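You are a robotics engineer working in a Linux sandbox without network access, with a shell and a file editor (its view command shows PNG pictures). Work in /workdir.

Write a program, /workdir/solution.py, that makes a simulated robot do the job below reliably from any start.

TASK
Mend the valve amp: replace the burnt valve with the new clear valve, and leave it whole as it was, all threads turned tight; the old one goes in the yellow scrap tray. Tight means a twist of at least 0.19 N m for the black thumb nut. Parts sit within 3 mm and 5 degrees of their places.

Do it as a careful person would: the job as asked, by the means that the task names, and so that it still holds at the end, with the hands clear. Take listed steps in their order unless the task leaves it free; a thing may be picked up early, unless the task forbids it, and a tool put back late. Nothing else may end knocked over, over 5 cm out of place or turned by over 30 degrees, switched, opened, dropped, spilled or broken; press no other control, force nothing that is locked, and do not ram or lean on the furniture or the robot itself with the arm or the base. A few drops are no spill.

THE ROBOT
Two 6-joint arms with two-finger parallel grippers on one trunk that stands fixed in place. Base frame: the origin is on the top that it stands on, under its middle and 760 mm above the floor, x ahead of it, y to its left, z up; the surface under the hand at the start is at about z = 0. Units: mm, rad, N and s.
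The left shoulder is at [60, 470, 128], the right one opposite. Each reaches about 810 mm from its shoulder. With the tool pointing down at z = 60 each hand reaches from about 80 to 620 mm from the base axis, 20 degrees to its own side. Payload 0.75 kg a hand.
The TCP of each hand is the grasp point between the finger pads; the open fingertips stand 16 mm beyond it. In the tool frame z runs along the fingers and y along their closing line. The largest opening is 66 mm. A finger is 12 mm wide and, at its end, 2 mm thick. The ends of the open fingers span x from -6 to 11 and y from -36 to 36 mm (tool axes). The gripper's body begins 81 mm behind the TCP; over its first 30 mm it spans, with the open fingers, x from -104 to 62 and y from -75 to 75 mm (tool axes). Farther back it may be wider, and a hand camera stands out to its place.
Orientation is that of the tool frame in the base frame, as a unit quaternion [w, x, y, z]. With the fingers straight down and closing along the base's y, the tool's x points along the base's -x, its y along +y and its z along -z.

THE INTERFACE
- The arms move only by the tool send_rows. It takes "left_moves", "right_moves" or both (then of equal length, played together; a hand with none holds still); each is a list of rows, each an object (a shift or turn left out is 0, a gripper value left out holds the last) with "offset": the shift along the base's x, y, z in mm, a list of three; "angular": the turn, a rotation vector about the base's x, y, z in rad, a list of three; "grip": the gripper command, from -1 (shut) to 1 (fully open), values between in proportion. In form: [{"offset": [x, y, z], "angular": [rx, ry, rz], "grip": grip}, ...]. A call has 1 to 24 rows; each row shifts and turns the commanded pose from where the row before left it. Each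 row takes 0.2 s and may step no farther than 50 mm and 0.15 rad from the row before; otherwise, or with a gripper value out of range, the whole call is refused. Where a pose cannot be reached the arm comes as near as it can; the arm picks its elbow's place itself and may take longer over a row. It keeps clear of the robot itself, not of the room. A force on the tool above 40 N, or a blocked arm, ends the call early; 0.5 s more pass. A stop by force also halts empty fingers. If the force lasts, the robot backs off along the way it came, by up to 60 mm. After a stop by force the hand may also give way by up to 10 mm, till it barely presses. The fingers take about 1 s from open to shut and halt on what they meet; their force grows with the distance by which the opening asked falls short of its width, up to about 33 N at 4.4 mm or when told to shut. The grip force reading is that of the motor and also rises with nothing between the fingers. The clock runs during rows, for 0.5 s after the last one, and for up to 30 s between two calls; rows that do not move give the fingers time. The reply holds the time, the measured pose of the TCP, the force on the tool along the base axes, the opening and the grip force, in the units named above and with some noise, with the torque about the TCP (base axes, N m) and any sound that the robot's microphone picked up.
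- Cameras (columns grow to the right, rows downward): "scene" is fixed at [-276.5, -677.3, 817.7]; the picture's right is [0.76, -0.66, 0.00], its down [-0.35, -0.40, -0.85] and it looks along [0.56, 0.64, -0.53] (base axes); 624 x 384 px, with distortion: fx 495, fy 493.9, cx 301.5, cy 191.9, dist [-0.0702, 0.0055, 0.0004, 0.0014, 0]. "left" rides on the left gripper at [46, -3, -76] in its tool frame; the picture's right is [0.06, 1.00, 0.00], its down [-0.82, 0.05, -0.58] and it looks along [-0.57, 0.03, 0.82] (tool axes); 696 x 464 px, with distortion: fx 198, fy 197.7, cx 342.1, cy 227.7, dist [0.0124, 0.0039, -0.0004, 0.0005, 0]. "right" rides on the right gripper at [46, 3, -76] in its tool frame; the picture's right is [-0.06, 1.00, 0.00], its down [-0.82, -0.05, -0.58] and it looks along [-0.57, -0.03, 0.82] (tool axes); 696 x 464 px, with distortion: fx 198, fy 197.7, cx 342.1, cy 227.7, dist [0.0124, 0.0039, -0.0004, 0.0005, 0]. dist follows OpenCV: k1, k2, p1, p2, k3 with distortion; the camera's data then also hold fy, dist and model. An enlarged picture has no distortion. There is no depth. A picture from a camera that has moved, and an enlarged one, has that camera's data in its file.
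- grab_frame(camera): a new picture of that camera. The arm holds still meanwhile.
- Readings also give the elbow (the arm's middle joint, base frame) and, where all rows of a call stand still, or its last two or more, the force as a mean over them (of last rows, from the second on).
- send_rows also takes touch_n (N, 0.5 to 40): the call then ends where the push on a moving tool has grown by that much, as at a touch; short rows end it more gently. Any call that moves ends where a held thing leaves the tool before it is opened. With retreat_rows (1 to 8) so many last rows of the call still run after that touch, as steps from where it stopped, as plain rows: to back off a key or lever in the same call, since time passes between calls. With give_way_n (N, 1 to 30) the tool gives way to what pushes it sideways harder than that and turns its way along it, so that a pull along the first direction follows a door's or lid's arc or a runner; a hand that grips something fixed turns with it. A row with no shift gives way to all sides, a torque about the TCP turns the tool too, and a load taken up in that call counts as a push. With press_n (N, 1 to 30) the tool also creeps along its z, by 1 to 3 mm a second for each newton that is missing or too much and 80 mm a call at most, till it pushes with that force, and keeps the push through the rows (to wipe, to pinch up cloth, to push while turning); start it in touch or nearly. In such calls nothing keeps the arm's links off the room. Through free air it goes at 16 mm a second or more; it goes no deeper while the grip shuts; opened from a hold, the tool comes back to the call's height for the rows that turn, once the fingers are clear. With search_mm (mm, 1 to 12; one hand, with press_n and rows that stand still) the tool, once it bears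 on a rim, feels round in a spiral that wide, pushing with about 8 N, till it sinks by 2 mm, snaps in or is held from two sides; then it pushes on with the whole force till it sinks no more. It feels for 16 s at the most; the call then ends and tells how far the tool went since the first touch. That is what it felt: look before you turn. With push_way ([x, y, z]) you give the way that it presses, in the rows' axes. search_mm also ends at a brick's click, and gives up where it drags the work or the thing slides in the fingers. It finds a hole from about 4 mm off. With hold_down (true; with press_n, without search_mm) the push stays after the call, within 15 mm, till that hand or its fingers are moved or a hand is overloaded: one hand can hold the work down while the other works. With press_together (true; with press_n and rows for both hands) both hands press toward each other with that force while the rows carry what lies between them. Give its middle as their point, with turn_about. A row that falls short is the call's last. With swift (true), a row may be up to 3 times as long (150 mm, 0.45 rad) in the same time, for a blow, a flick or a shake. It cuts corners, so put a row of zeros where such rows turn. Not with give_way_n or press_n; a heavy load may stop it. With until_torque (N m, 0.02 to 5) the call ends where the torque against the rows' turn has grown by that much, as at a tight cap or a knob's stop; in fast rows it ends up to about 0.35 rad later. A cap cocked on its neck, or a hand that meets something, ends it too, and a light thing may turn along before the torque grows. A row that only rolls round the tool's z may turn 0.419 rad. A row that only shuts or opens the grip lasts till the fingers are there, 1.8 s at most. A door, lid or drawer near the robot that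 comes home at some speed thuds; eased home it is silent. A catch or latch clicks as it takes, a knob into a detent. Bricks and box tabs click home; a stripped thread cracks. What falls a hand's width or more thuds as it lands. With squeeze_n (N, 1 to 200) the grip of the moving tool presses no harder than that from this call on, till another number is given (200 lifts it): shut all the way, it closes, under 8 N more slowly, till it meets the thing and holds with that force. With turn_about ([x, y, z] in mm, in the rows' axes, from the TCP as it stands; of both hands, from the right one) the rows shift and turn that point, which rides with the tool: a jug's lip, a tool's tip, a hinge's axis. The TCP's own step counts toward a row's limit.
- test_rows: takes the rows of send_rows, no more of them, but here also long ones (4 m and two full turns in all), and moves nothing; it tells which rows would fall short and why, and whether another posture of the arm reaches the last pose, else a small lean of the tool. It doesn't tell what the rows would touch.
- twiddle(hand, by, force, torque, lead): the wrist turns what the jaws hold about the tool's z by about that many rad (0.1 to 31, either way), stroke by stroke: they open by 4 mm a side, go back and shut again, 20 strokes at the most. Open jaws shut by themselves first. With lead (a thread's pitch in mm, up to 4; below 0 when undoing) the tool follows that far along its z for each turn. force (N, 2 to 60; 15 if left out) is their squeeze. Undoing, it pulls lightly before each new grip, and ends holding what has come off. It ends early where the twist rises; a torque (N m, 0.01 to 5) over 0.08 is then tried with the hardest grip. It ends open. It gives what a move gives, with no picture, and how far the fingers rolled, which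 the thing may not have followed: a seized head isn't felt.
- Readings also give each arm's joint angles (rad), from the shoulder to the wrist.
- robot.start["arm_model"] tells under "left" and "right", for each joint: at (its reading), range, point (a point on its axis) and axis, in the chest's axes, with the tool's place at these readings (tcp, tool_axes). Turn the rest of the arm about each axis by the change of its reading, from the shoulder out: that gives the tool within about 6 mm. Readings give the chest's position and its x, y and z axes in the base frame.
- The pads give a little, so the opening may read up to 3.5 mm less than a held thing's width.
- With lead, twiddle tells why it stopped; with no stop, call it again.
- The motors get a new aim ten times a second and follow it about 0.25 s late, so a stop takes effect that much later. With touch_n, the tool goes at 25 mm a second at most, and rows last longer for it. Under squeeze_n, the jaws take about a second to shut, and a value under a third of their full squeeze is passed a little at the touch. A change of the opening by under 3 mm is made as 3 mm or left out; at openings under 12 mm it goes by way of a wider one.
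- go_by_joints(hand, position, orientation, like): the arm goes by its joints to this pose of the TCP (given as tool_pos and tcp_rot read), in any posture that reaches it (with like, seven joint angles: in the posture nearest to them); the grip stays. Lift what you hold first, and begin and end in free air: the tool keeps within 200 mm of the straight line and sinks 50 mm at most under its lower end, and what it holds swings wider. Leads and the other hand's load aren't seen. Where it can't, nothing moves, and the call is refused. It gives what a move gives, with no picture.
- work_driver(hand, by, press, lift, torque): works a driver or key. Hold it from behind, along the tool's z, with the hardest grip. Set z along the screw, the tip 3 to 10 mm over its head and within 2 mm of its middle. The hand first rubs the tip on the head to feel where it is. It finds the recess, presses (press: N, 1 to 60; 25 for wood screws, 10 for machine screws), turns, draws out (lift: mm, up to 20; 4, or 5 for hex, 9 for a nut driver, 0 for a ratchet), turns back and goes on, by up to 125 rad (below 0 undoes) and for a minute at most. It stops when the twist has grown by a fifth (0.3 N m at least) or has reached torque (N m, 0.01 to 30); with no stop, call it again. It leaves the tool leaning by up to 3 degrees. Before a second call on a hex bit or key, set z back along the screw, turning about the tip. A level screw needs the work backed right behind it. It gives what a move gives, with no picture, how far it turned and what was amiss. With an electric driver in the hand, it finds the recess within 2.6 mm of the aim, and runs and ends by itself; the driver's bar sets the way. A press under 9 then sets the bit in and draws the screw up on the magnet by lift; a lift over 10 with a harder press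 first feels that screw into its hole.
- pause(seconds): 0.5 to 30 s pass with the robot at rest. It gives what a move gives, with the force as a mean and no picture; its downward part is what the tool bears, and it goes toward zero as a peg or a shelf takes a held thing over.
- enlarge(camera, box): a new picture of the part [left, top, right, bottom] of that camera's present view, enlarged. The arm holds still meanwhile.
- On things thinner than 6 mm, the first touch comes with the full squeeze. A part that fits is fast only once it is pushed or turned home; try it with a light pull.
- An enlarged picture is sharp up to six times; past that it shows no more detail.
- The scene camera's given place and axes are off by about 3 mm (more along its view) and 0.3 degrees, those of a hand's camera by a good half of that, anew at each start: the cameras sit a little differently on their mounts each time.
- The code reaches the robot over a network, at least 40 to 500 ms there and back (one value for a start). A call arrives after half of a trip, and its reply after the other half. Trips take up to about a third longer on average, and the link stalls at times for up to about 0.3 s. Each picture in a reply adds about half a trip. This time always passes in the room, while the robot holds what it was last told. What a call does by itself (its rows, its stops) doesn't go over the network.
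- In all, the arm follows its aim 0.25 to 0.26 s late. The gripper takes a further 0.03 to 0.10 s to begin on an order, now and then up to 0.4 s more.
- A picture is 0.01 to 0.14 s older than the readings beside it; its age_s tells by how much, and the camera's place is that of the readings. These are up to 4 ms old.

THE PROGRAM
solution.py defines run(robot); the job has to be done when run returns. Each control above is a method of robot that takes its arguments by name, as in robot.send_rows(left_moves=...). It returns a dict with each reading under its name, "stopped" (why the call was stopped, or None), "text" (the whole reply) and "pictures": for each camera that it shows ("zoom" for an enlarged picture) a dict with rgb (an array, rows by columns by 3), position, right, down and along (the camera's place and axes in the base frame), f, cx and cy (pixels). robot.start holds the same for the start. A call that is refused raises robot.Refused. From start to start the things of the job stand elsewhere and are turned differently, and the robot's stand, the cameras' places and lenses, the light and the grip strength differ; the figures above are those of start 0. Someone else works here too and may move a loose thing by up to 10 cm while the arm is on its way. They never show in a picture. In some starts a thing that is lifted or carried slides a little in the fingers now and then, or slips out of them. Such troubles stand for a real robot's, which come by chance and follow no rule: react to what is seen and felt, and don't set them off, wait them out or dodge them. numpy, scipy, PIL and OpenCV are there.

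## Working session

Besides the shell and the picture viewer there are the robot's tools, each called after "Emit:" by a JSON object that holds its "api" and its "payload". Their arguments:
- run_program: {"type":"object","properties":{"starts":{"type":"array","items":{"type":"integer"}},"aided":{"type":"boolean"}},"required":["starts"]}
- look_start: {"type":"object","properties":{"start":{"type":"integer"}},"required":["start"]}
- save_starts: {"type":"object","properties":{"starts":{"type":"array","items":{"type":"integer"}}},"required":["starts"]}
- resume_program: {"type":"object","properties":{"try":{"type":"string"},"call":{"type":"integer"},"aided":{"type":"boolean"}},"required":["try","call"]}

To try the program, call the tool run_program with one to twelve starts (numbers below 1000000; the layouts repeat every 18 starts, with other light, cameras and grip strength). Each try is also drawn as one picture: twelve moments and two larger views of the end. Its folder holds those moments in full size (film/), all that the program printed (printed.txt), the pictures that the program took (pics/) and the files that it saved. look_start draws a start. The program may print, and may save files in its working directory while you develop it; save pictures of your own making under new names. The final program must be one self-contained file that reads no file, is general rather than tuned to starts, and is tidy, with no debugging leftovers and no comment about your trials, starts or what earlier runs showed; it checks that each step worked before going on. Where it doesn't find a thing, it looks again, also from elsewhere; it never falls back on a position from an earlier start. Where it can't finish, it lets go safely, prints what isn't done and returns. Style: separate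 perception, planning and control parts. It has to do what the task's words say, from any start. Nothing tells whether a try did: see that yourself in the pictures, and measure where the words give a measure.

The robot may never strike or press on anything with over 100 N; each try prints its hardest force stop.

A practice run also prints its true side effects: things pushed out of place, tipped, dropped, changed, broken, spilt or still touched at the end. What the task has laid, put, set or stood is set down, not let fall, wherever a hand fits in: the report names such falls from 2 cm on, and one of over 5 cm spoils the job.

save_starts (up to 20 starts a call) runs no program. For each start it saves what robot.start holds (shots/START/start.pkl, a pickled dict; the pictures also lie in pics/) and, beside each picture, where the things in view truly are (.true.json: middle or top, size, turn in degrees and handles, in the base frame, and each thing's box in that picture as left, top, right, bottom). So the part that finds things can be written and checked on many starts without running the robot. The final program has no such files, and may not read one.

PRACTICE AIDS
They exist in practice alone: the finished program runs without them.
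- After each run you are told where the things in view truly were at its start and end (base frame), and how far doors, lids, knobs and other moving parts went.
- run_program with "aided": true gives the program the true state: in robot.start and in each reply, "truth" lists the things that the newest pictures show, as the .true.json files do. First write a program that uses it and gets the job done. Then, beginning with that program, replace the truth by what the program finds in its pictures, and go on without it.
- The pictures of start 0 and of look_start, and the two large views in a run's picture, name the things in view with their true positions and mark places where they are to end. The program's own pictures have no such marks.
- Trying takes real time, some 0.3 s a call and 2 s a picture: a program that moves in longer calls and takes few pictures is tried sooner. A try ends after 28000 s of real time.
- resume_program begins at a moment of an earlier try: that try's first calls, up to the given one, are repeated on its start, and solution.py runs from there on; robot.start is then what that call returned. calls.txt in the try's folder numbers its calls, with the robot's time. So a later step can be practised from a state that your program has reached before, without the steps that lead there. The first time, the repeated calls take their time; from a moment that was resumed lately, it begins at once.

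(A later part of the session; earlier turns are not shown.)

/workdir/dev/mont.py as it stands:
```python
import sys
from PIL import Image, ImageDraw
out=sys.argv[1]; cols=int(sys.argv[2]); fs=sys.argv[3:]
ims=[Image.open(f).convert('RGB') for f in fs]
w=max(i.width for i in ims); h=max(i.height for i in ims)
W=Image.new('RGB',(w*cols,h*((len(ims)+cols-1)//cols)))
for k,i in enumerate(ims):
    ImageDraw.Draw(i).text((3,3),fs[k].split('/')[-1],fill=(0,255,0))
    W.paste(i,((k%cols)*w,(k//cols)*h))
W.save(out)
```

Emit:
{"api": "run_program", "payload": {"starts": [2,3,4], "aided": true}}

```text
start 2: the program ran to its end; ended at 107 s after 101 calls; force stops 1, the hardest at 51 N; side effects: none; picture: runs/006_start2/film.png
truly, at the start (base frame, mm): red valve amp middle [258.0, 150.0, 88.0], turned -90.0 degrees; steel valve guard middle [240.0, 150.0, 146.0], turned -90.0 degrees; clear valve middle [240.0, 186.0, 103.0], turned -90.0 degrees; clear valve middle [220.0, -35.0, 54.0], turned -90.0 degrees; black thumb nut middle [240.0, 242.0, 158.0], turned -90.0 degrees; black thumb nut middle [240.0, 58.0, 158.0], turned -90.0 degrees; burnt valve middle [240.0, 114.0, 103.0], turned -90.0 degrees; amp scrap top [309.0, -82.0, 15.0], turned -90.0 degrees; music box lid middle [268.0, -630.0, 80.0], turned to -0.0 degrees (shut 0.0, open 100.0); coffee mill crank middle [490.0, -383.0, 101.0], turned to 0.0 degrees (shut 0.0, open 360.0); coffee bean jar middle [470.0, -470.0, 50.0], turned -90.0 degrees; valve amp leaflet middle [464.0, 356.0, 133.0], turned -90.0 degrees; soda stand head middle [530.0, 70.0, 385.0], slid to 0.0 (shut 0.0, open 150.0); coffee pot middle [270.0, -263.0, 45.0], turned 90.0 degrees; music box crank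 middle [280.0, -657.0, 40.0], turned to 0.0 degrees (shut 0.0, open 360.0); music box middle [270.0, -630.0, 38.0], turned -90.0 degrees
truly, at the end (base frame, mm): red valve amp middle [237.0, 211.0, 88.0], turned -102.0 degrees; steel valve guard middle [219.0, 215.0, 145.0], turned -102.0 degrees; clear valve middle [227.0, 250.0, 103.0], turned -102.0 degrees; clear valve middle [218.0, -32.0, 54.0], turned -90.0 degrees; black thumb nut middle [239.0, 305.0, 158.0], turned -102.0 degrees; black thumb nut middle [200.0, 125.0, 158.0], turned -102.0 degrees; burnt valve middle [212.0, 180.0, 103.0], turned -102.0 degrees; amp scrap top [307.0, -79.0, 15.0], turned -90.0 degrees; valve amp leaflet middle [464.0, 356.0, 133.0], turned -90.0 degrees; repair work board middle [263.0, 153.0, 13.0], turned -90.0 degrees; music box lid middle [268.0, -630.0, 80.0], turned to -0.0 degrees (shut 0.0, open 100.0); coffee mill crank middle [490.0, -383.0, 101.0], turned to 0.0 degrees (shut 0.0, open 360.0); coffee bean jar middle [470.0, -470.0, 50.0], turned -90.0 degrees; coffee pot middle [270.0, -263.0, 45.0], turned 90.0 degrees; music box crank middle [280.0, -657.0, 40.0], turned to 0.0 degrees (shut 0.0, open 360.0); music box middle [270.0, -630.0, 38.0], turned -90.0 degrees
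truly, parts that move: music box lid turns from 0 (shut) to 100 (open) degrees: -0 at the start, -0 to -0 on the way, -0 at the end; coffee mill crank turns from 0 (shut) to 360 (open) degrees: 0 at the start, 0 to 0 on the way, 0 at the end; soda stand head slides from 0 (shut) to 150 (open) mm: 0 at the start, 0 to 0 on the way, 0 at the end; music box crank turns from 0 (shut) to 360 (open) degrees: 0 at the start, 0 to 0 on the way, 0 at the end; soda siphon stand gas button slides from 0 (shut) to 6 (open) mm: -0 at the start, -0 to -0 on the way, -0 at the end
 t 63.3 p [213.6  33.3 136.1] p-cmd [ -6.4  53.3 -43.9] rot-cmd [  0.83   3.07 -58.03] f [-2.2  5.1 -0.6] tq [-0.02  0.06 -0.03] op 66.0 0.1 q [1.223, 0.414, 0.0, 1.3, 0.023, 1.475, -1.016]
v14 t 68.4 p [225.6   4.7 114.8] p-cmd [  5.6  39.7 -25.2] rot-cmd [ -2.88  -3.12 -60.54] f [ 10.  -16.9  15.1] tq [ 1.51 -0.19 -1.33] op 66.0 0.1 q [1.227, 0.454, 0.0, 1.309, 0.003, 1.309, 0.168]
v15 t 72.4 p [210.1  28.4 146. ] p-cmd [ -9.9  48.4 -54. ] rot-cmd [  0.78   3.53 -58.01] f [-1.4 -0.5 -3.5] tq [-0.09  0.07  0.07] op 66.0 0.0 q [1.23, 0.429, 0.0, 1.244, 0.03, 1.524, -0.483]
v16 t 76.9 p [191.8 194.4 198.8] p-cmd [ -8.2  44.4 -41.2] rot-cmd [ -1.04   2.14 -58.53] f [ 1.4 -3.8  0.7] tq [-0.06  0.   -0.01] op 66.0 0.0 q [1.103, -0.159, 0.0, 1.847, 0.033, 1.473, -0.447]
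v17 t 81.0 p [143.8 196.9 163.2] p-cmd [ -6.2  46.9 -36.8] rot-cmd [ 18.58   0.82 -55.05] f [0.8 0.  1.9] tq [-0.01  0.05 -0.03] op 66.0 0.0 q [1.497, -0.255, 0.0, 2.1, -0.339, 1.274, 0.576]
v18 t 85.5 p [173.4 346.3 193.9] p-cmd [ -6.6  46.3 -36.1] rot-cmd [  5.89  -5.88 -57.45] f [ 0.1 -2.4  2. ] tq [-0.05 -0.05  0.05] op 66.0 0.2 q [0.791, -0.75, 0.0, 2.311, 0.031, 1.436, -1.098]
v19 t 89.4 p [222.  386.7 115.5] p-cmd [ -8.   46.7 -34.5] rot-cmd [ -1.05   1.66 -58.11] f [-0.2 -1.3  1.6] tq [0.01 0.06 0.07] op 66.0 0.1 q [0.457, -0.506, 0.0, 2.431, 0.017, 1.244, -1.262]
STOPPED stopped in row 4 (left hand): the force on the tool passed its limit at 51 N (the readings are from after the stop); the commanded pose is now the measured one
v20 t 93.3 p [229.3 383.   52.2] p-cmd [ -0.7  43.  -17.8] rot-cmd [ -1.59  -1.21 -59.65] f [-1.6 -0.3  2.3] tq [-0.25 -0.03 -0.02] op 66.0 0.2 q [0.447, -0.38, 0.0, 2.581, 0.033, 0.923, -1.312]
v21 t 97.7 p [233.  391.6  53. ] p-cmd [  3.   51.6 -17. ] rot-cmd [ -1.77   0.08 -55.92] f [ 3.  13.   4.7] tq [-1.63  0.47  0.79] op 66.0 0.0 q [0.398, -0.367, 0.0, 2.567, 0.033, 0.944, -2.169]
v22 t 101.7 p [228.9 384.6 178.4] p-cmd [ -1.1  44.6 -21.6] rot-cmd [ -2.04   1.19 -59.72] f [-0.1 -0.6 -1.6] tq [-0.04 -0.05 -0.02] op 66.0 0.2 q [0.433, -0.543, 0.0, 2.239, 0.033, 1.468, -2.183]
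g t 105.2 p [228.4 383.9 178.4] p-cmd [ -1.6  43.9 -21.6] rot-cmd [ -2.38   1.19 -59.72] f [ 0.  -0.6 -2.8] tq [ 0.02 -0.02  0.  ] op 7.2 0.2 q [0.433, -0.543, 0.0, 2.239, 0.037, 1.468, -2.183]
g t 106.8 p [228.8 384.5 178.4] p-cmd [ -1.2  44.5 -21.6] rot-cmd [ -2.12   1.27 -59.72] f [ 0.   0.1 -2.8] tq [-0.02  0.    0.  ] op 26.1 0.1 q [0.433, -0.543, 0.0, 2.239, 0.033, 1.468, -2.183]

start 3: the program ran to its end; ended at 104 s after 101 calls; force stops 1, the hardest at 44 N; side effects: none; picture: runs/006_start3/film.png
truly, at the start (base frame, mm): red valve amp middle [258.0, 150.0, 88.0], turned -90.0 degrees; steel valve guard middle [240.0, 150.0, 146.0], turned -90.0 degrees; clear valve middle [240.0, 186.0, 103.0], turned -90.0 degrees; clear valve middle [220.0, -35.0, 54.0], turned -90.0 degrees; black thumb nut middle [240.0, 242.0, 158.0], turned -90.0 degrees; black thumb nut middle [240.0, 58.0, 158.0], turned -90.0 degrees; burnt valve middle [240.0, 114.0, 103.0], turned -90.0 degrees; amp scrap top [309.0, -82.0, 15.0], turned -90.0 degrees; music box lid middle [268.0, -630.0, 80.0], turned to -0.0 degrees (shut 0.0, open 100.0); coffee mill crank middle [490.0, -383.0, 101.0], turned to 0.0 degrees (shut 0.0, open 360.0); coffee bean jar middle [470.0, -470.0, 50.0], turned -90.0 degrees; valve amp leaflet middle [464.0, 356.0, 133.0], turned -90.0 degrees; music box crank middle [280.0, -657.0, 40.0], turned to 0.0 degrees (shut 0.0, open 360.0); music box middle [270.0, -630.0, 38.0], turned -90.0 degrees; coffee pot middle [270.0, -263.0, 45.0], turned 90.0 degrees; tea glass middle [450.0, -620.0, 43.0], turned 90.0 degrees
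truly, at the end (base frame, mm): red valve amp middle [241.0, 129.0, 88.0], turned -78.0 degrees; steel valve guard middle [223.0, 125.0, 145.0], turned -78.0 degrees; clear valve middle [215.0, 161.0, 103.0], turned -78.0 degrees; clear valve middle [220.0, -36.0, 54.0], turned -90.0 degrees; black thumb nut middle [204.0, 215.0, 158.0], turned -78.0 degrees; black thumb nut middle [243.0, 36.0, 158.0], turned -84.0 degrees; burnt valve middle [231.0, 90.0, 103.0], turned -78.0 degrees; amp scrap top [309.0, -83.0, 15.0], turned -90.0 degrees; valve amp leaflet middle [464.0, 356.0, 133.0], turned -90.0 degrees; music box lid middle [268.0, -630.0, 80.0], turned to -0.0 degrees (shut 0.0, open 100.0); coffee mill crank middle [490.0, -383.0, 101.0], turned to 0.0 degrees (shut 0.0, open 360.0); coffee bean jar middle [470.0, -470.0, 50.0], turned -90.0 degrees; music box crank middle [280.0, -657.0, 40.0], turned to 0.0 degrees (shut 0.0, open 360.0); music box middle [270.0, -630.0, 38.0], turned -90.0 degrees; coffee pot middle [270.0, -263.0, 45.0], turned 90.0 degrees; repair work board middle [265.0, 149.0, 13.0], turned -90.0 degrees
truly, parts that move: music box lid turns from 0 (shut) to 100 (open) degrees: -0 at the start, -0 to -0 on the way, -0 at the end; coffee mill crank turns from 0 (shut) to 360 (open) degrees: 0 at the start, 0 to 0 on the way, 0 at the end; music box crank turns from 0 (shut) to 360 (open) degrees: 0 at the start, 0 to 0 on the way, 0 at the end; soda stand head slides from 0 (shut) to 150 (open) mm: 0 at the start, 0 to 0 on the way, 0 at the end; soda siphon stand gas button slides from 0 (shut) to 6 (open) mm: -0 at the start, -0 to -0 on the way, -0 at the end
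 -1.478]
v13 t 62.8 p [230.5  37.7 173.4] p-cmd [10.5 57.7 -6.6] rot-cmd [ -1.54  -0.96 -55.99] f [-2.9 20.3 27.3] tq [-0.35 -0.71  0.31] op 64.7 0.0 q [1.192, 0.353, 0.0, 1.271, 0.009, 1.489, -1.007]
STOPPED stopped in row 4 (left hand): the force on the tool passed its limit at 44 N (the readings are from after the stop); the commanded pose is now the measured one
v14 t 66.1 p [230.4  35.5 167.6] p-cmd [10.4 70.5 27.6] rot-cmd [  -0.54   -1.36 -114.39] f [ 0.3  0.1 -1.9] tq [ 0.05 -0.04  0.04] op 66.1 0.1 q [1.196, 0.367, 0.0, 1.269, 0.003, 1.485, -0.801]
v15 t 70.0 p [228.7  48.4 220.3] p-cmd [ 8.7 68.4 20.3] rot-cmd [  -2.34    1.14 -114.44] f [-0.6 -1.1 -2.2] tq [ 0.   -0.1   0.08] op 66.1 0.0 q [1.175, 0.346, 0.0, 1.126, 0.037, 1.681, -1.517]
v16 t 74.5 p [211.1 216.  273.7] p-cmd [11.1 66.  33.7] rot-cmd [  -2.43   -1.18 -114.71] f [ 1.8 -3.8  2.2] tq [ 0.02 -0.09  0.08] op 66.1 0.1 q [1.011, -0.213, 0.0, 1.651, 0.035, 1.686, -1.511]
v17 t 78.6 p [162.5 218.2 235.4] p-cmd [12.5 68.2 35.4] rot-cmd [  38.88   -2.32 -108.29] f [ 1.  -2.5  2.8] tq [ 0.06  0.06 -0.05] op 66.1 0.0 q [1.443, -0.368, 0.0, 1.963, -0.356, 1.471, -0.55]
v18 t 82.9 p [189.3 369.1 262.1] p-cmd [ 9.3 69.1 32.1] rot-cmd [   9.05  -15.37 -113.12] f [-0.5 -1.1 -2.7] tq [ 0.01 -0.05  0.08] op 66.1 0.2 q [0.532, -0.737, 0.0, 2.077, 0.106, 1.66, -2.327]
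v19 t 86.7 p [240.1 407.7 188.4] p-cmd [10.1 67.7 38.4] rot-cmd [  -3.02   -1.51 -114.79] f [ 0.3 -1.8  2.3] tq [-0.03  0.06  0.05] op 66.1 0.1 q [0.281, -0.55, 0.0, 2.211, 0.049, 1.492, -2.426]
v20 t 90.3 p [240.7 408.5 108.2] p-cmd [10.7 68.5 38.2] rot-cmd [  -2.93   -1.69 -114.43] f [0.7 0.  1. ] tq [0.04 0.06 0.05] op 66.1 0.0 q [0.279, -0.478, 0.0, 2.44, 0.051, 1.19, -2.438]
v21 t 94.4 p [236.1 409.9 104.1] p-cmd [ 6.1 69.9 34.1] rot-cmd [  -3.8     1.39 -100.99] f [-2.1  1.6 -0.4] tq [-0.07 -0.05  0.11] op 66.1 0.1 q [0.29, -0.457, 0.0, 2.44, 0.038, 1.21, -3.06]
v22 t 98.3 p [239.1 408.1 233.7] p-cmd [ 9.1 68.1 33.7] rot-cmd [  -4.08    1.67 -101.9 ] f [-1.5  1.6 -2.7] tq [-0.03 -0.04 -0.05] op 66.1 0.0 q [0.295, -0.527, 0.0, 2.046, 0.037, 1.677, -3.054]
g t 101.9 p [238.8 408.3 233.6] p-cmd [ 8.8 68.3 33.6] rot-cmd [  -3.71    2.04 -101.91] f [-0.1  0.2 -1.8] tq [-0.08 -0.04 -0.03] op 6.2 0.0 q [0.3, -0.527, 0.0, 2.046, 0.03, 1.679, -3.047]
g t 103.5 p [238.7 408.4 233.8] p-cmd [ 8.7 68.4 33.8] rot-cmd [  -3.8     2.13 -101.79] f [-0.8  1.6 -2.7] tq [-0.05 -0.04 -0.07] op 26.3 0.0 q [0.3, -0.527, 0.0, 2.046, 0.03, 1.681, -3.047]

start 4: the program ran to its end; ended at 103 s after 101 calls; force stops 1, the hardest at 63 N; side effects: none; picture: runs/006_start4/film.png
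truly, at the start (base frame, mm): red valve amp middle [258.0, 150.0, 88.0], turned -90.0 degrees; steel valve guard middle [240.0, 150.0, 146.0], turned -90.0 degrees; clear valve middle [240.0, 186.0, 103.0], turned -90.0 degrees; clear valve middle [220.0, -35.0, 54.0], turned -90.0 degrees; black thumb nut middle [240.0, 242.0, 158.0], turned -90.0 degrees; black thumb nut middle [240.0, 58.0, 158.0], turned -90.0 degrees; burnt valve middle [240.0, 114.0, 103.0], turned -90.0 degrees; amp scrap top [309.0, -82.0, 15.0], turned -90.0 degrees; music box lid middle [268.0, -630.0, 80.0], turned to -0.0 degrees (shut 0.0, open 100.0); coffee mill crank middle [490.0, -383.0, 101.0], turned to 0.0 degrees (shut 0.0, open 360.0); valve amp leaflet middle [464.0, 356.0, 133.0], turned -90.0 degrees; coffee bean jar middle [470.0, -470.0, 50.0], turned -90.0 degrees; soda stand head middle [530.0, 70.0, 385.0], slid to 0.0 (shut 0.0, open 150.0); coffee pot middle [270.0, -263.0, 45.0], turned 90.0 degrees; soda siphon stand gas button middle [530.0, 70.0, 411.0], slid to -0.0 (shut 0.0, open 6.0); music box crank middle [280.0, -657.0, 40.0], turned to 0.0 degrees (shut 0.0, open 360.0)
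truly, at the end (base frame, mm): red valve amp middle [222.0, 224.0, 88.0], turned -103.0 degrees; steel valve guard middle [204.0, 228.0, 145.0], turned -103.0 degrees; clear valve middle [212.0, 263.0, 103.0], turned -103.0 degrees; clear valve middle [186.0, -31.0, 54.0], turned -94.0 degrees; black thumb nut middle [225.0, 318.0, 158.0], turned -103.0 degrees; black thumb nut middle [184.0, 138.0, 158.0], turned -103.0 degrees; burnt valve middle [196.0, 193.0, 103.0], turned -103.0 degrees; amp scrap top [272.0, -84.0, 15.0], turned -94.0 degrees; valve amp leaflet middle [464.0, 356.0, 133.0], turned -90.0 degrees; music box lid middle [268.0, -630.0, 80.0], turned to -0.0 degrees (shut 0.0, open 100.0); coffee mill crank middle [490.0, -383.0, 101.0], turned to 0.0 degrees (shut 0.0, open 360.0); repair work board middle [244.0, 151.0, 13.0], turned -94.0 degrees; coffee bean jar middle [470.0, -470.0, 50.0], turned -90.0 degrees; coffee pot middle [270.0, -263.0, 45.0], turned 90.0 degrees; music box crank middle [280.0, -657.0, 40.0], turned to 0.0 degrees (shut 0.0, open 360.0); music box middle [270.0, -630.0, 38.0], turned -90.0 degrees
truly, parts that move: music box lid turns from 0 (shut) to 100 (open) degrees: -0 at the start, -0 to -0 on the way, -0 at the end; coffee mill crank turns from 0 (shut) to 360 (open) degrees: 0 at the start, 0 to 0 on the way, 0 at the end; soda stand head slides from 0 (shut) to 150 (open) mm: 0 at the start, 0 to 0 on the way, 0 at the end; soda siphon stand gas button slides from 0 (shut) to 6 (open) mm: -0 at the start, -0 to -0 on the way, -0 at the end; music box crank turns from 0 (shut) to 360 (open) degrees: 0 at the start, 0 to 0 on the way, 0 at the end
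 -1.47]
v13 t 60.8 p [210.8  31.5 136.6] p-cmd [ -9.2  51.5 -43.4] rot-cmd [  0.67   3.04 -58.29] f [-1.8  5.3 -1. ] tq [ 0.06 -0.03 -0.02] op 66.0 0.0 q [1.229, 0.417, 0.0, 1.295, 0.024, 1.477, -1.014]
v14 t 65.7 p [223.6   6.  118.1] p-cmd [  3.6  41.  -21.9] rot-cmd [ -3.12  -3.   -60.19] f [  9.9 -14.9  12.7] tq [ 1.13  0.01 -1.03] op 66.0 0.1 q [1.229, 0.445, 0.0, 1.312, 0.007, 1.312, 0.175]
v15 t 69.6 p [208.9  29.6 146.1] p-cmd [-11.1  49.6 -53.9] rot-cmd [  0.63   3.47 -58.34] f [ 0.6 -1.4 -1.4] tq [0.02 0.02 0.01] op 66.0 0.1 q [1.232, 0.421, 0.0, 1.257, 0.03, 1.517, -0.487]
v16 t 73.8 p [189.8 195.7 197.8] p-cmd [-10.2  45.7 -42.2] rot-cmd [ -0.66   2.16 -58.53] f [ 1.5 -4.3  0.4] tq [-0.01 -0.05  0.03] op 66.0 0.0 q [1.11, -0.162, 0.0, 1.854, 0.03, 1.473, -0.44]
v17 t 77.7 p [143.2 196.5 160.9] p-cmd [ -6.8  46.5 -39.1] rot-cmd [ 18.85   0.92 -55.16] f [ 1.1 -2.5  0.9] tq [ 0.06  0.05 -0.04] op 66.0 0.1 q [1.501, -0.248, 0.0, 2.1, -0.339, 1.274, 0.579]
v18 t 81.9 p [171.4 345.4 191.8] p-cmd [ -8.6  45.4 -38.2] rot-cmd [  5.89  -5.38 -57.89] f [ 0.6 -2.3  0.8] tq [-0.03 -0.01  0.03] op 66.0 0.1 q [0.799, -0.749, 0.0, 2.316, 0.035, 1.436, -1.096]
v19 t 85.6 p [221.2 385.5 115.9] p-cmd [ -8.8  45.5 -34.1] rot-cmd [ -0.98   1.5  -58.43] f [ 0.3 -1.1  0.4] tq [0.01 0.08 0.08] op 66.0 0.0 q [0.466, -0.508, 0.0, 2.431, 0.016, 1.246, -1.258]
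STOPPED stopped in row 4 (left hand): the force on the tool passed its limit at 63 N (the readings are from after the stop); the commanded pose is now the measured one
v20 t 89.5 p [221.6 386.9  58. ] p-cmd [ -8.4  46.9 -12. ] rot-cmd [ -0.99   1.13 -58.76] f [ 1.7  0.1 -3.6] tq [-0.05 -0.06 -0.03] op 66.0 0.0 q [0.459, -0.396, 0.0, 2.571, 0.017, 0.99, -1.276]
v21 t 93.7 p [231.  393.7  62.2] p-cmd [ 1.  53.7 -7.8] rot-cmd [ -0.     0.17 -54.  ] f [ 9.7 11.7  3.7] tq [-1.47  0.93  1.21] op 66.0 0.2 q [0.421, -0.401, 0.0, 2.557, 0.0, 0.99, -2.093]
v22 t 97.5 p [222.5 388.3 185.4] p-cmd [ -7.5  48.3 -14.6] rot-cmd [ -0.42   1.95 -58.31] f [ 0.1  0.4 -2.3] tq [ 0.01 -0.08  0.04] op 66.0 0.0 q [0.459, -0.567, 0.0, 2.231, 0.005, 1.508, -2.131]
g t 101.1 p [222.5 387.2 187.5] p-cmd [ -7.5  47.2 -12.5] rot-cmd [ -0.68   1.69 -58.67] f [ 1.5 -0.8 -1.3] tq [0.09 0.02 0.05] op 6.5 0.0 q [0.459, -0.567, 0.0, 2.224, 0.01, 1.513, -2.138]
g t 102.7 p [222.4 387.1 187.5] p-cmd [ -7.6  47.1 -12.5] rot-cmd [ -0.76   1.61 -58.67] f [-1.4  0.8 -2.3] tq [ 0.04 -0.03  0.  ] op 26.4 0.1 q [0.459, -0.567, 0.0, 2.224, 0.01, 1.513, -2.138]
```

```bash
cd /workdir; cut -c1-220 runs/006_start2/printed.txt | head -16; cut -c1-220 runs/006_start3/printed.txt | head -16;  cd runs/006_start2; python3 ../../dev/mont.py ../../v/a.png 2 v19.png v20.png f1.png f2.png f3.png f4.png
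```

```text
start t 0.0 p [284.6 308.  360.9] p-cmd [0. 0. 0.] rot-cmd [0. 0. 0.] f [0.3 0.  0. ] tq [0.02 0.   0.02] op 66.0 0.2 q [0.625, -0.168, 0.0, 1.302, 0.0, 2.026, 0.623]
v0 t 3.0 p [240.  200.7 302.1] p-cmd [0.  0.7 2.1] rot-cmd [-0.   -0.46  0.11] f [0.6 0.9 1.5] tq [ 0.02  0.05 -0.08] op 66.0 0.2 q [0.984, -0.094, 0.0, 1.431, -0.005, 1.801, 0.984]
v1 t 6.7 p [238.2 241.8 219.8] p-cmd [-1.8 -0.2 -0.2] rot-cmd [0.57 0.11 0.23] f [ 2.  -2.9  1.1] tq [0.05 0.05 0.02] op 66.0 0.0 q [0.911, -0.223, 0.0, 1.841, -0.005, 1.532, 0.913]
v2 t 11.1 p [238.1 242.  200.9] p-cmd [-1.9  0.   0.9] rot-cmd [-0.47  0.35 -0.05] f [ 0.4 -2.1  1.9] tq [0.04 0.01 0.08] op 66.0 0.1 q [0.901, -0.225, 0.0, 1.906, 0.01, 1.461, 0.026]
v3 t 15.6 p [237.  244.1 200.3] p-cmd [-3.   2.1  0.3] rot-cmd [0.04 1.38 0.1 ] f [-2.3  0.9 -1. ] tq [-0.01 -0.03  0.06] op 66.0 0.1 q [0.894, -0.222, 0.0, 1.906, 0.017, 1.473, -0.852]
v4 t 20.1 p [238.  245.5 198.9] p-cmd [-2.   3.5 -1.1] rot-cmd [1.03 1.46 0.49] f [-1.5  1.4 -0.7] tq [ 0.01 -0.03  0.05] op 66.0 0.1 q [0.894, -0.215, 0.0, 1.902, 0.01, 1.484, -1.717]
v5 t 26.3 p [236.3 245.1 198.8] p-cmd [-3.7  3.1 -1.2] rot-cmd [ 2.18 -1.11 92.34] f [-1.4  2.4 -1.3] tq [-0.05 -0.04  0.03] op 66.0 0.1 q [0.915, -0.213, 0.0, 1.902, -0.012, 1.487, -3.058]
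v6 t 29.3 p [234.8 242.9 198.6] p-cmd [ -5.2  92.9 -21.4] rot-cmd [   0.63    2.72 -138.29] f [-2.1  2.  -1.6] tq [-0.03 -0.04  0.01] op 66.0 0.1 q [0.927, -0.211, 0.0, 1.901, -0.017, 1.485, -3.058]
v7 t 34.0 p [234.4 241.9 207.2] p-cmd [ -5.6  91.9 -22.8] rot-cmd [  -1.03    3.04 -139.07] f [-1.7  1.6 -2.3] tq [-0.05 -0.07 -0.06] op 66.0 0.1 q [0.916, -0.206, 0.0, 1.868, 0.002, 1.524, -2.035]
v8 t 38.0 p [236.5 153.2 177.5] p-cmd [ -3.5  95.2 -22.5] rot-cmd [   0.41    3.08 -137.88] f [-2.1  3.7 -0.6] tq [0.01 0.01 0.07] op 66.0 0.1 q [1.068, 0.049, 0.0, 1.681, -0.01, 1.452, -2.491]
v9 t 42.9 p [234.7 149.8 177.6] p-cmd [ -5.3  91.8 -22.4] rot-cmd [  -1.34    2.67 -139.12] f [-0.8  1.4 -1.5] tq [ 0.05 -0.04 -0.05] op 66.0 0.0 q [1.066, 0.056, 0.0, 1.672, 0.01, 1.452, -1.367]
v10 t 49.0 p [236.3 150.3 177.4] p-cmd [ -3.7  92.3 -22.6] rot-cmd [   1.45    2.42 -116.85] f [-0.8  0.1 -0.4] tq [0.03 0.   0.07] op 66.0 0.0 q [1.077, 0.056, 0.0, 1.672, -0.017, 1.45, -3.054]
v11 t 53.0 p [234.2 148.5 177.7] p-cmd [ -5.8  48.5 -42.3] rot-cmd [  2.51   0.84 -57.73] f [ 0.2 -0.4  1. ] tq [-0.05  0.    0.06] op 66.0 0.1 q [1.089, 0.056, 0.0, 1.672, -0.026, 1.447, -3.058]
v12 t 59.6 p [230.6 109.4 187.8] p-cmd [ -9.4  49.4 -42.2] rot-cmd [  1.19   3.22 -58.52] f [-1.5  2.6  0.1] tq [ 0.06 -0.01 -0.05] op 66.0 0.1 q [1.122, 0.175, 0.0, 1.482, 0.012, 1.539, -1.473]
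v13 t 63.3 p [213.6  33.3 136.1] p-cmd [ -6.4  53.3 -43.9] rot-cmd [  0.83   3.07 -58.03] f [-2.2  5.1 -0.6] tq [-0.02  0.06 -0.03] op 66.0 0.1 q [1.223, 0.414, 0.0, 1.3, 0.023, 1.475, -1.016]
v14 t 68.4 p [225.6   4.7 114.8] p-cmd [  5.6  39.7 -25.2] rot-cmd [ -2.88  -3.12 -60.54] f [ 10.  -16.9  15.1] tq [ 1.51 -0.19 -1.33] op 66.0 0.1 q [1.227, 0.454, 0.0, 1.309, 0.003, 1.309, 0.168]
start t 0.0 p [277.9 351.8 364.5] p-cmd [0. 0. 0.] rot-cmd [0. 0. 0.] f [ 1.1 -0.4 -0.9] tq [ 0.02  0.03 -0.01] op 66.1 0.1 q [0.496, -0.257, 0.0, 1.375, 0.002, 2.04, 0.494]
v0 t 3.2 p [239.6 202.4 298.1] p-cmd [-0.4  2.4 -1.9] rot-cmd [ 0.46 -0.23  0.11] f [-0.1  2.8 -1.7] tq [ 0.04  0.05 -0.06] op 66.1 0.1 q [0.984, -0.096, 0.0, 1.447, -0.007, 1.796, 0.983]
v1 t 6.8 p [238.3 241.  218. ] p-cmd [-1.7 -1.  -2. ] rot-cmd [ 0.57 -0.11  0.11] f [ 2.9 -3.   1.1] tq [0.   0.06 0.06] op 66.1 0.1 q [0.915, -0.222, 0.0, 1.847, -0.007, 1.524, 0.916]
v2 t 11.2 p [237.8 241.1 199.7] p-cmd [-2.2 -0.9 -0.3] rot-cmd [-0.27  0.51  0.1 ] f [ 1.5 -2.9  1.8] tq [ 0.08 -0.02  0.07] op 66.1 0.1 q [0.904, -0.222, 0.0, 1.908, 0.009, 1.457, 0.033]
v3 t 15.8 p [237.1 243.  199.6] p-cmd [-2.9  1.  -0.4] rot-cmd [0.01 1.06 0.18] f [-0.4 -0.9  1.1] tq [ 0.09 -0.03  0.01] op 66.1 0.0 q [0.897, -0.222, 0.0, 1.908, 0.014, 1.468, -0.846]
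v4 t 20.1 p [236.4 244.9 197.5] p-cmd [-3.6  2.9 -2.5] rot-cmd [1.05 1.83 0.16] f [-2.6  2.1 -1.3] tq [-0.05 -0.08  0.06] op 66.1 0.1 q [0.897, -0.213, 0.0, 1.906, 0.012, 1.48, -1.719]
v5 t 26.3 p [237.5 243.6 197.6] p-cmd [-2.5  1.6 -2.4] rot-cmd [ 1.82 -1.25 92.3 ] f [-1.  0.  0.] tq [-0.08 -0.04 -0.03] op 66.1 0.1 q [0.916, -0.208, 0.0, 1.901, -0.016, 1.478, -3.056]
v6 t 29.3 p [236.3 242.7 197.5] p-cmd [ -3.7  92.7 -22.5] rot-cmd [   0.63    2.72 -138.14] f [ 0.2  1.1 -1.2] tq [-0.06 -0.02  0.  ] op 66.1 0.0 q [0.923, -0.208, 0.0, 1.901, -0.017, 1.48, -3.056]
v7 t 33.8 p [234.6 242.4 207. ] p-cmd [ -5.4  92.4 -23. ] rot-cmd [  -0.99    3.18 -138.83] f [-1.2  1.3 -1.5] tq [ 0.04  0.04 -0.04] op 66.1 0.0 q [0.916, -0.206, 0.0, 1.868, 0.002, 1.524, -2.033]
v8 t 37.9 p [236.1 153.  176.3] p-cmd [ -3.9  95.  -23.7] rot-cmd [  -0.24    3.15 -137.76] f [-1.9  5.  -0.9] tq [0.04 0.07 0.05] op 66.1 0.2 q [1.065, 0.052, 0.0, 1.681, -0.003, 1.449, -2.491]
v9 t 42.9 p [234.7 149.  176.4] p-cmd [ -5.3  91.  -23.6] rot-cmd [  -1.34    2.23 -139.02] f [-0.6 -0.2 -0.5] tq [-0.06 -0.06 -0.08] op 66.1 0.1 q [1.066, 0.056, 0.0, 1.677, 0.012, 1.443, -1.363]
v10 t 49.0 p [236.4 149.4 176.3] p-cmd [ -3.6  91.4 -23.7] rot-cmd [   1.47    2.12 -116.96] f [ 1.1 -1.8  1. ] tq [-0.01 -0.04  0.06] op 66.1 0.1 q [1.079, 0.056, 0.0, 1.677, -0.019, 1.442, -3.056]
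v11 t 52.9 p [234.2 148.8 176.4] p-cmd [ -5.8  48.8 -43.6] rot-cmd [  2.39   0.96 -57.53] f [ 0.9 -1.6  0.5] tq [-0.04  0.    0.01] op 66.1 0.1 q [1.087, 0.056, 0.0, 1.677, -0.024, 1.443, -3.056]
v12 t 59.2 p [232.3 109.3 185.9] p-cmd [ -7.7  49.3 -44.1] rot-cmd [  1.27   2.79 -58.77] f [-0.4 -0.2  0.5] tq [ 0.   -0.01 -0.06] op 66.1 0.1 q [1.121, 0.176, 0.0, 1.487, 0.009, 1.529, -1.478]
v13 t 62.8 p [230.5  37.7 173.4] p-cmd [10.5 57.7 -6.6] rot-cmd [ -1.54  -0.96 -55.99] f [-2.9 20.3 27.3] tq [-0.35 -0.71  0.31] op 64.7 0.0 q [1.192, 0.353, 0.0, 1.271, 0.009, 1.489, -1.007]
STOPPED stopped in row 4 (left hand): the force on the tool passed its limit at 44 N (the readings are from after the stop); the commanded pose is now the measured one
```

View /workdir/v/a.png

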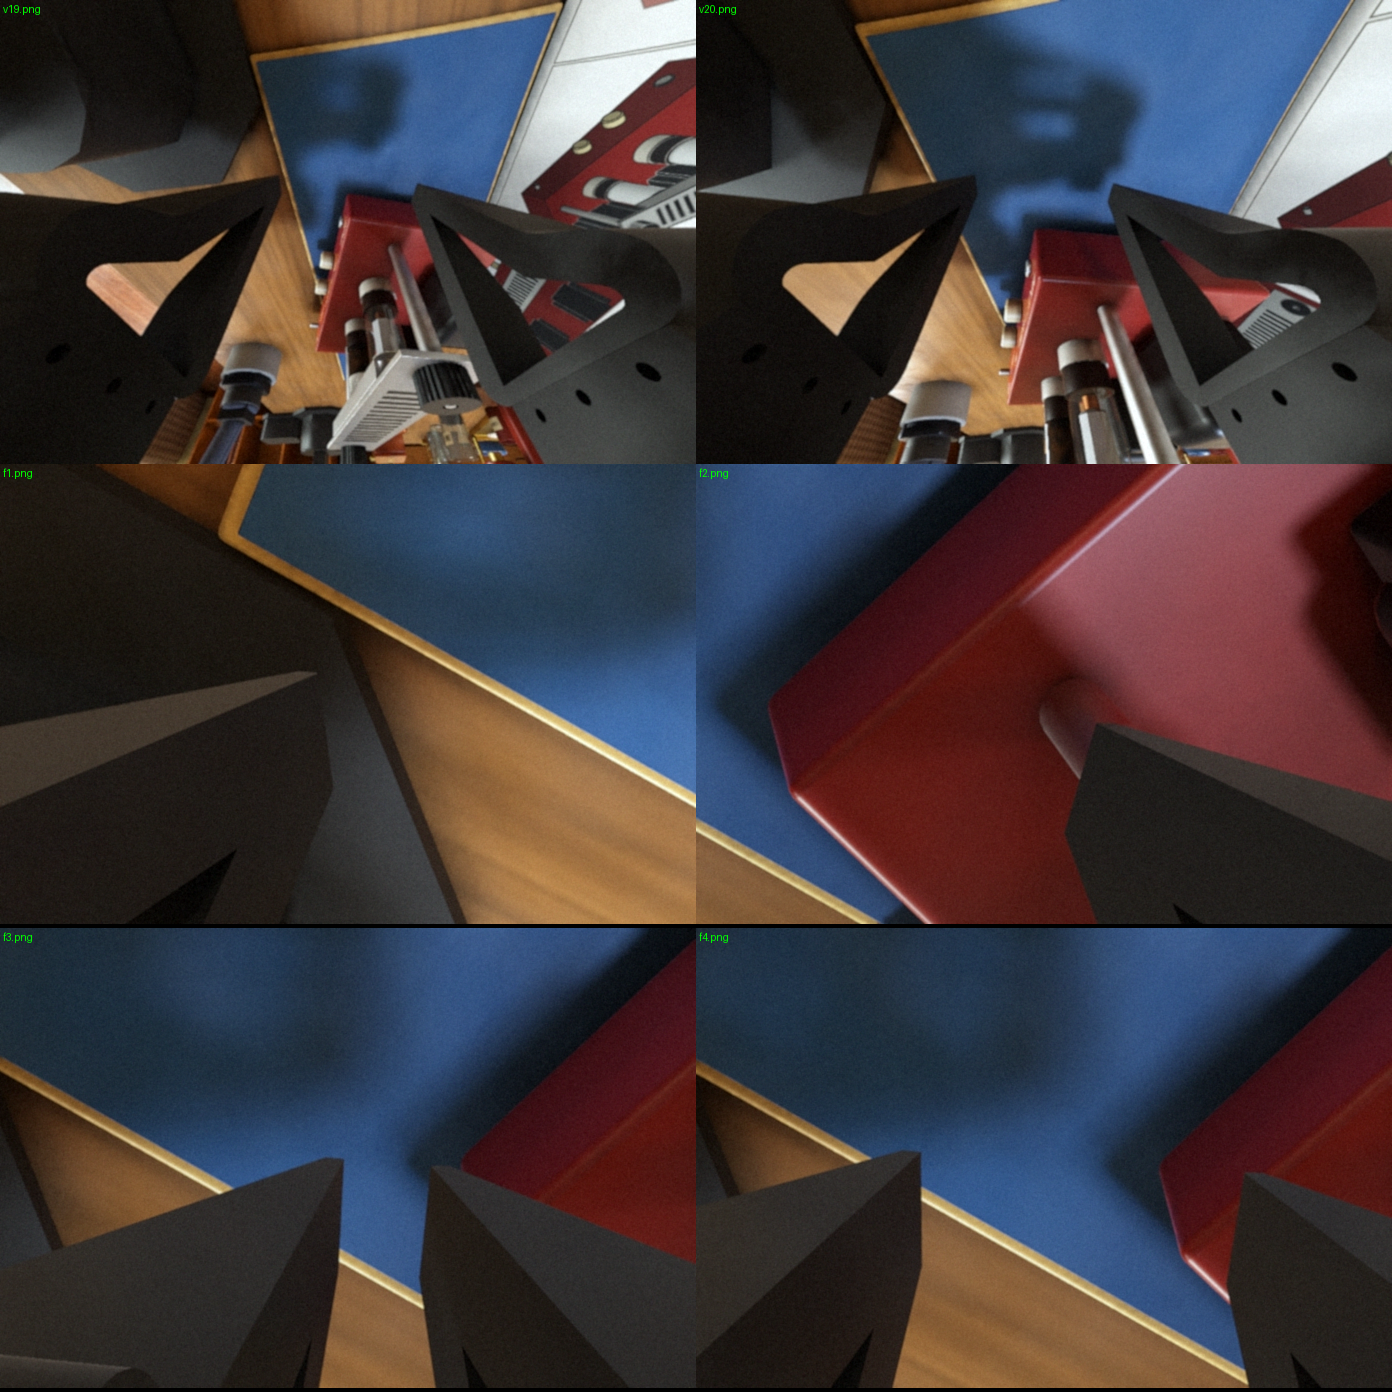

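```bash
cd /workdir; cat > dev/geo.py <<'EOF'
import numpy as np, cv2, pickle, json
from scipy.spatial.transform import Rotation
from scipy.spatial import ConvexHull
from scipy.optimize import least_squares
from PIL import Image
np.set_printoptions(precision=2,suppress=True,linewidth=170)
def rot(v): return Rotation.from_rotvec(v).as_matrix()
def rotvec(R): return Rotation.from_matrix(R).as_rotvec()
def frame(R=None,p=(0,0,0)):
    T=np.eye(4); T[:3,3]=p
    if R is not None: T[:3,:3]=R
    return T
def inv(T): return frame(T[:3,:3].T,-T[:3,:3].T@T[:3,3])
def apply(T,P): return np.asarray(P,float)@T[:3,:3].T+T[:3,3]
def flat(x,y,z,yaw=0.): return frame(rot([0,0,yaw]),(x,y,z))
def nudge(T,d): return frame(rot(d[3:6])@T[:3,:3],T[:3,3]+d[:3])
def q2R(q): return Rotation.from_quat([q[1],q[2],q[3],q[0]]).as_matrix()
class View:
    def __init__(s,pic):
        s.rgb=np.asarray(pic['rgb']); s.img=s.rgb.astype(np.float32)
        s.f=np.array([pic['f'],pic.get('fy',pic['f'])]); s.c=np.array([pic['cx'],pic['cy']])
        s.dist=np.array(pic.get('dist',np.zeros(5)),float)
        R=Rotation.from_matrix(np.column_stack([pic['right'],pic['down'],pic['along']])).as_matrix()
        s.given=frame(R,pic['position']); s.pose=s.given.copy()
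    def project(s,P,pose=None):
        T=s.pose if pose is None else pose
        C=(np.asarray(P,float)-T[:3,3])@T[:3,:3]
        z=np.maximum(C[...,2],1.0); x=C[...,0]/z; y=C[...,1]/z
        r2=np.minimum(x*x+y*y,6.0); k1,k2,p1,p2,k3=s.dist
        g=1+r2*(k1+r2*(k2+r2*k3))
        return np.stack([x*g+2*p1*x*y+p2*(r2+2*x*x),y*g+p1*(r2+2*y*y)+2*p2*x*y],-1)*s.f+s.c
    def rays(s,uv):
        K=np.array([[s.f[0],0,s.c[0]],[0,s.f[1],s.c[1]],[0,0,1]])
        n=cv2.undistortPoints(np.asarray(uv,float).reshape(-1,1,2),K,s.dist).reshape(-1,2)
        return np.column_stack([n,np.ones(len(n))])@s.pose[:3,:3].T
    def on_level(s,uv,z):
        d=s.rays(uv); o=s.pose[:3,3]
        return o+d*((z-o[2])/d[:,2])[:,None]
    def sample(s,uv):
        uv=uv.astype(np.float32)
        return cv2.remap(s.img,uv[...,0],uv[...,1],cv2.INTER_LINEAR,borderMode=cv2.BORDER_REPLICATE)
def load(run):
    out={}
    for l in pickle.load(open(run+'/log.pkl','rb')):
        pic=dict(l['cam']); pic['rgb']=np.array(Image.open(run+'/'+l['name']+'.png').convert('RGB'))
        v=View(pic); v.read=l['read']; v.name=run+'/'+l['name']; v.truth=l.get('truth'); out[l['name']]=v
    return out
def pnp(v,P,uv):
    P=np.array(P,float); uv=np.array(uv,float)
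    r=least_squares(lambda d:(v.project(P,nudge(v.given,d*[1,1,1,.01,.01,.01]))-uv).ravel(),np.zeros(6))
    v.pose=nudge(v.given,r.x*[1,1,1,.01,.01,.01]); return r.fun
EOF
cd runs/006_start3; python3 -c "
from PIL import Image
for n in ['z00','z01','v02','v04']:
    Image.open(n+'.png').resize((1392,928),Image.BICUBIC).save('../../v/'+n+'.png')"
```

```text
(no output)
```

View /workdir/v/z00.png

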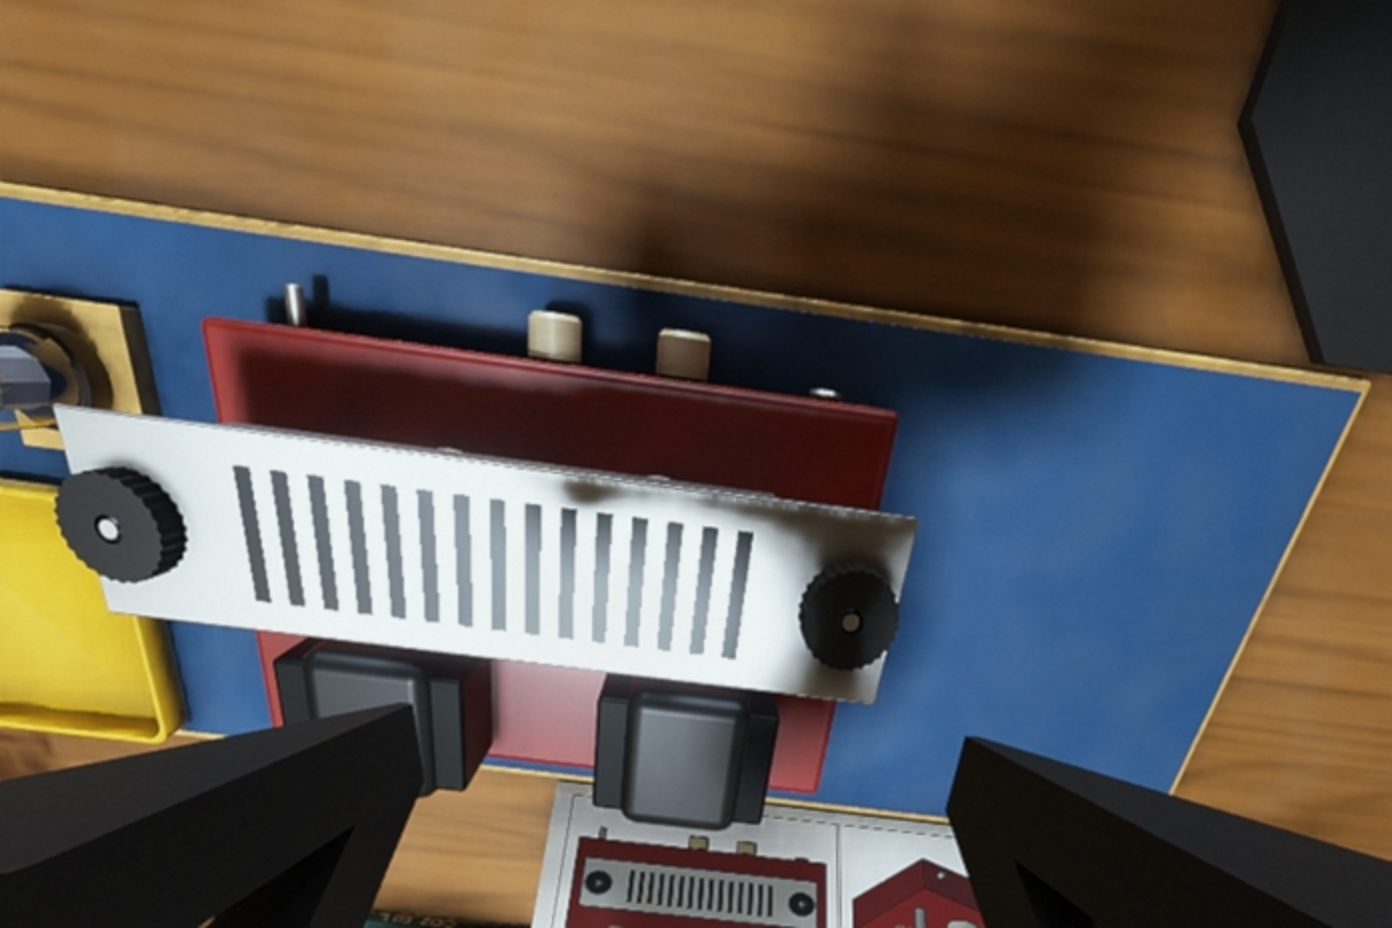

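View /workdir/v/v02.png

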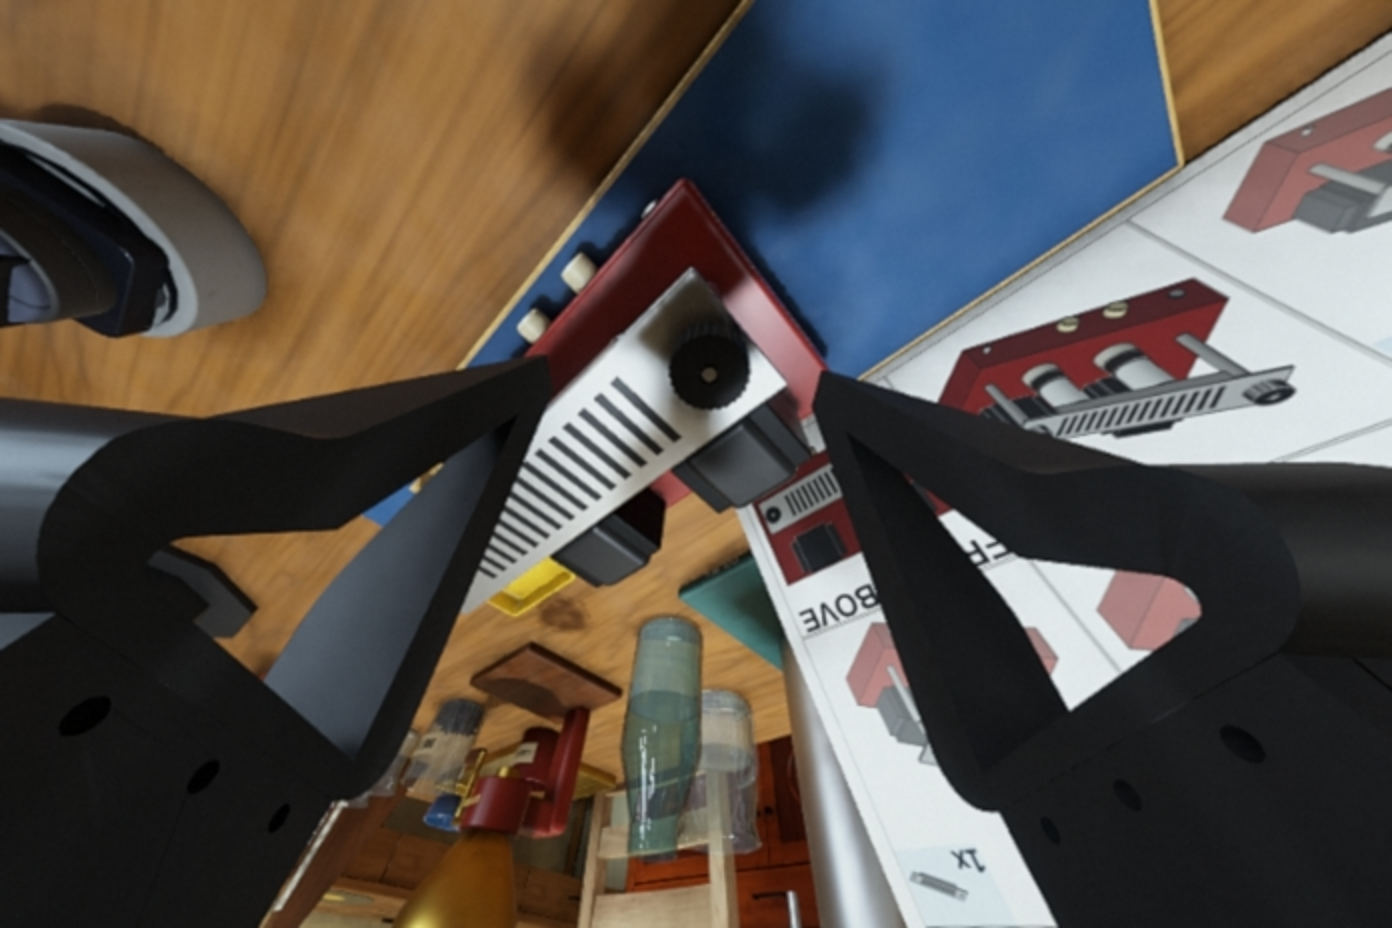

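```bash
cd /workdir; cat > dev/t1.py <<'EOF'
from geo import *
V=load('../runs/006_start3'); v=V['z00']
P=[(216,44,152),(216,256,152),(264,256,152),(264,44,152),(240,58,164),(240,242,164),(165,450,10)]
uv=(np.array([(55,404),(916,518),(876,703),(110,610),(107,527),(851,622),(1369,382)])-.5)/2
print(pnp(v,P,uv)); print(v.pose[:3,3]-v.given[:3,3],np.degrees(rotvec(v.pose[:3,:3]@v.given[:3,:3].T)))
def bp(p,z): return v.on_level((np.array(p)-.5)/2,z)
print('stripes',bp([(233,465),(248,467),(256,601),(271,602),(739,532),(754,534),(722,657),(736,659)],152))
print('mat',bp([(1357,393),(1167,793),(0,198),(600,778)],11))
for z in (56,61,66): print('chassis',z,bp([(204,318),(897,411),(821,792)],z))
for z in (120,130): print('trafo',z,bp([(625,700),(746,706),(732,828),(627,820)],z), bp([(600,676),(778,700),(763,822),(594,803)],z-8))
print('block',bp([(120,303),(24,447)],25))
EOF
cd dev; python3 t1.py
```

```text
[-1.06  0.    1.34  0.28 -1.46 -0.72 -0.56  0.13  1.59  0.57 -0.27 -0.74  0.32  0.56]
[ 1.09 -1.42  1.97] [-1.28  2.02  3.21]
stripes [[224.17  84.58 152.  ]
 [224.18  88.21 152.  ]
 [256.73  84.45 152.  ]
 [256.51  88.45 152.  ]
 [224.46 211.25 152.  ]
 [224.47 215.14 152.  ]
 [256.59 211.33 152.  ]
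 [256.68 215.28 152.  ]]
mat [[168.6  446.38  11.  ]
 [336.96 448.28  11.  ]
 [169.17 -51.62  11.  ]
 [363.14 168.27  11.  ]]
chassis 56 [[195.42  34.97  56.  ]
 [194.44 264.73  56.  ]
 [337.   268.26  56.  ]]
chassis 61 [[195.38  37.51  61.  ]
 [194.41 263.68  61.  ]
 [334.75 267.16  61.  ]]
chassis 66 [[195.34  40.05  66.  ]
 [194.39 262.64  66.  ]
 [332.49 266.06  66.  ]]
trafo 120 [[283.44 183.65 120.  ]
 [280.67 223.34 120.  ]
 [325.98 225.32 120.  ]
 [327.4  187.54 120.  ]] [[279.1  174.35 112.  ]
 [280.06 234.54 112.  ]
 [326.28 237.18 112.  ]
 [326.14 174.75 112.  ]]
trafo 130 [[279.9  184.19 130.  ]
 [277.24 222.33 130.  ]
 [320.78 224.24 130.  ]
 [322.13 187.93 130.  ]] [[275.83 175.23 122.  ]
 [276.75 233.14 122.  ]
 [321.22 235.68 122.  ]
 [321.09 175.62 122.  ]]
block [[194.71  -9.57  25.  ]
 [245.21 -58.73  25.  ]]
```

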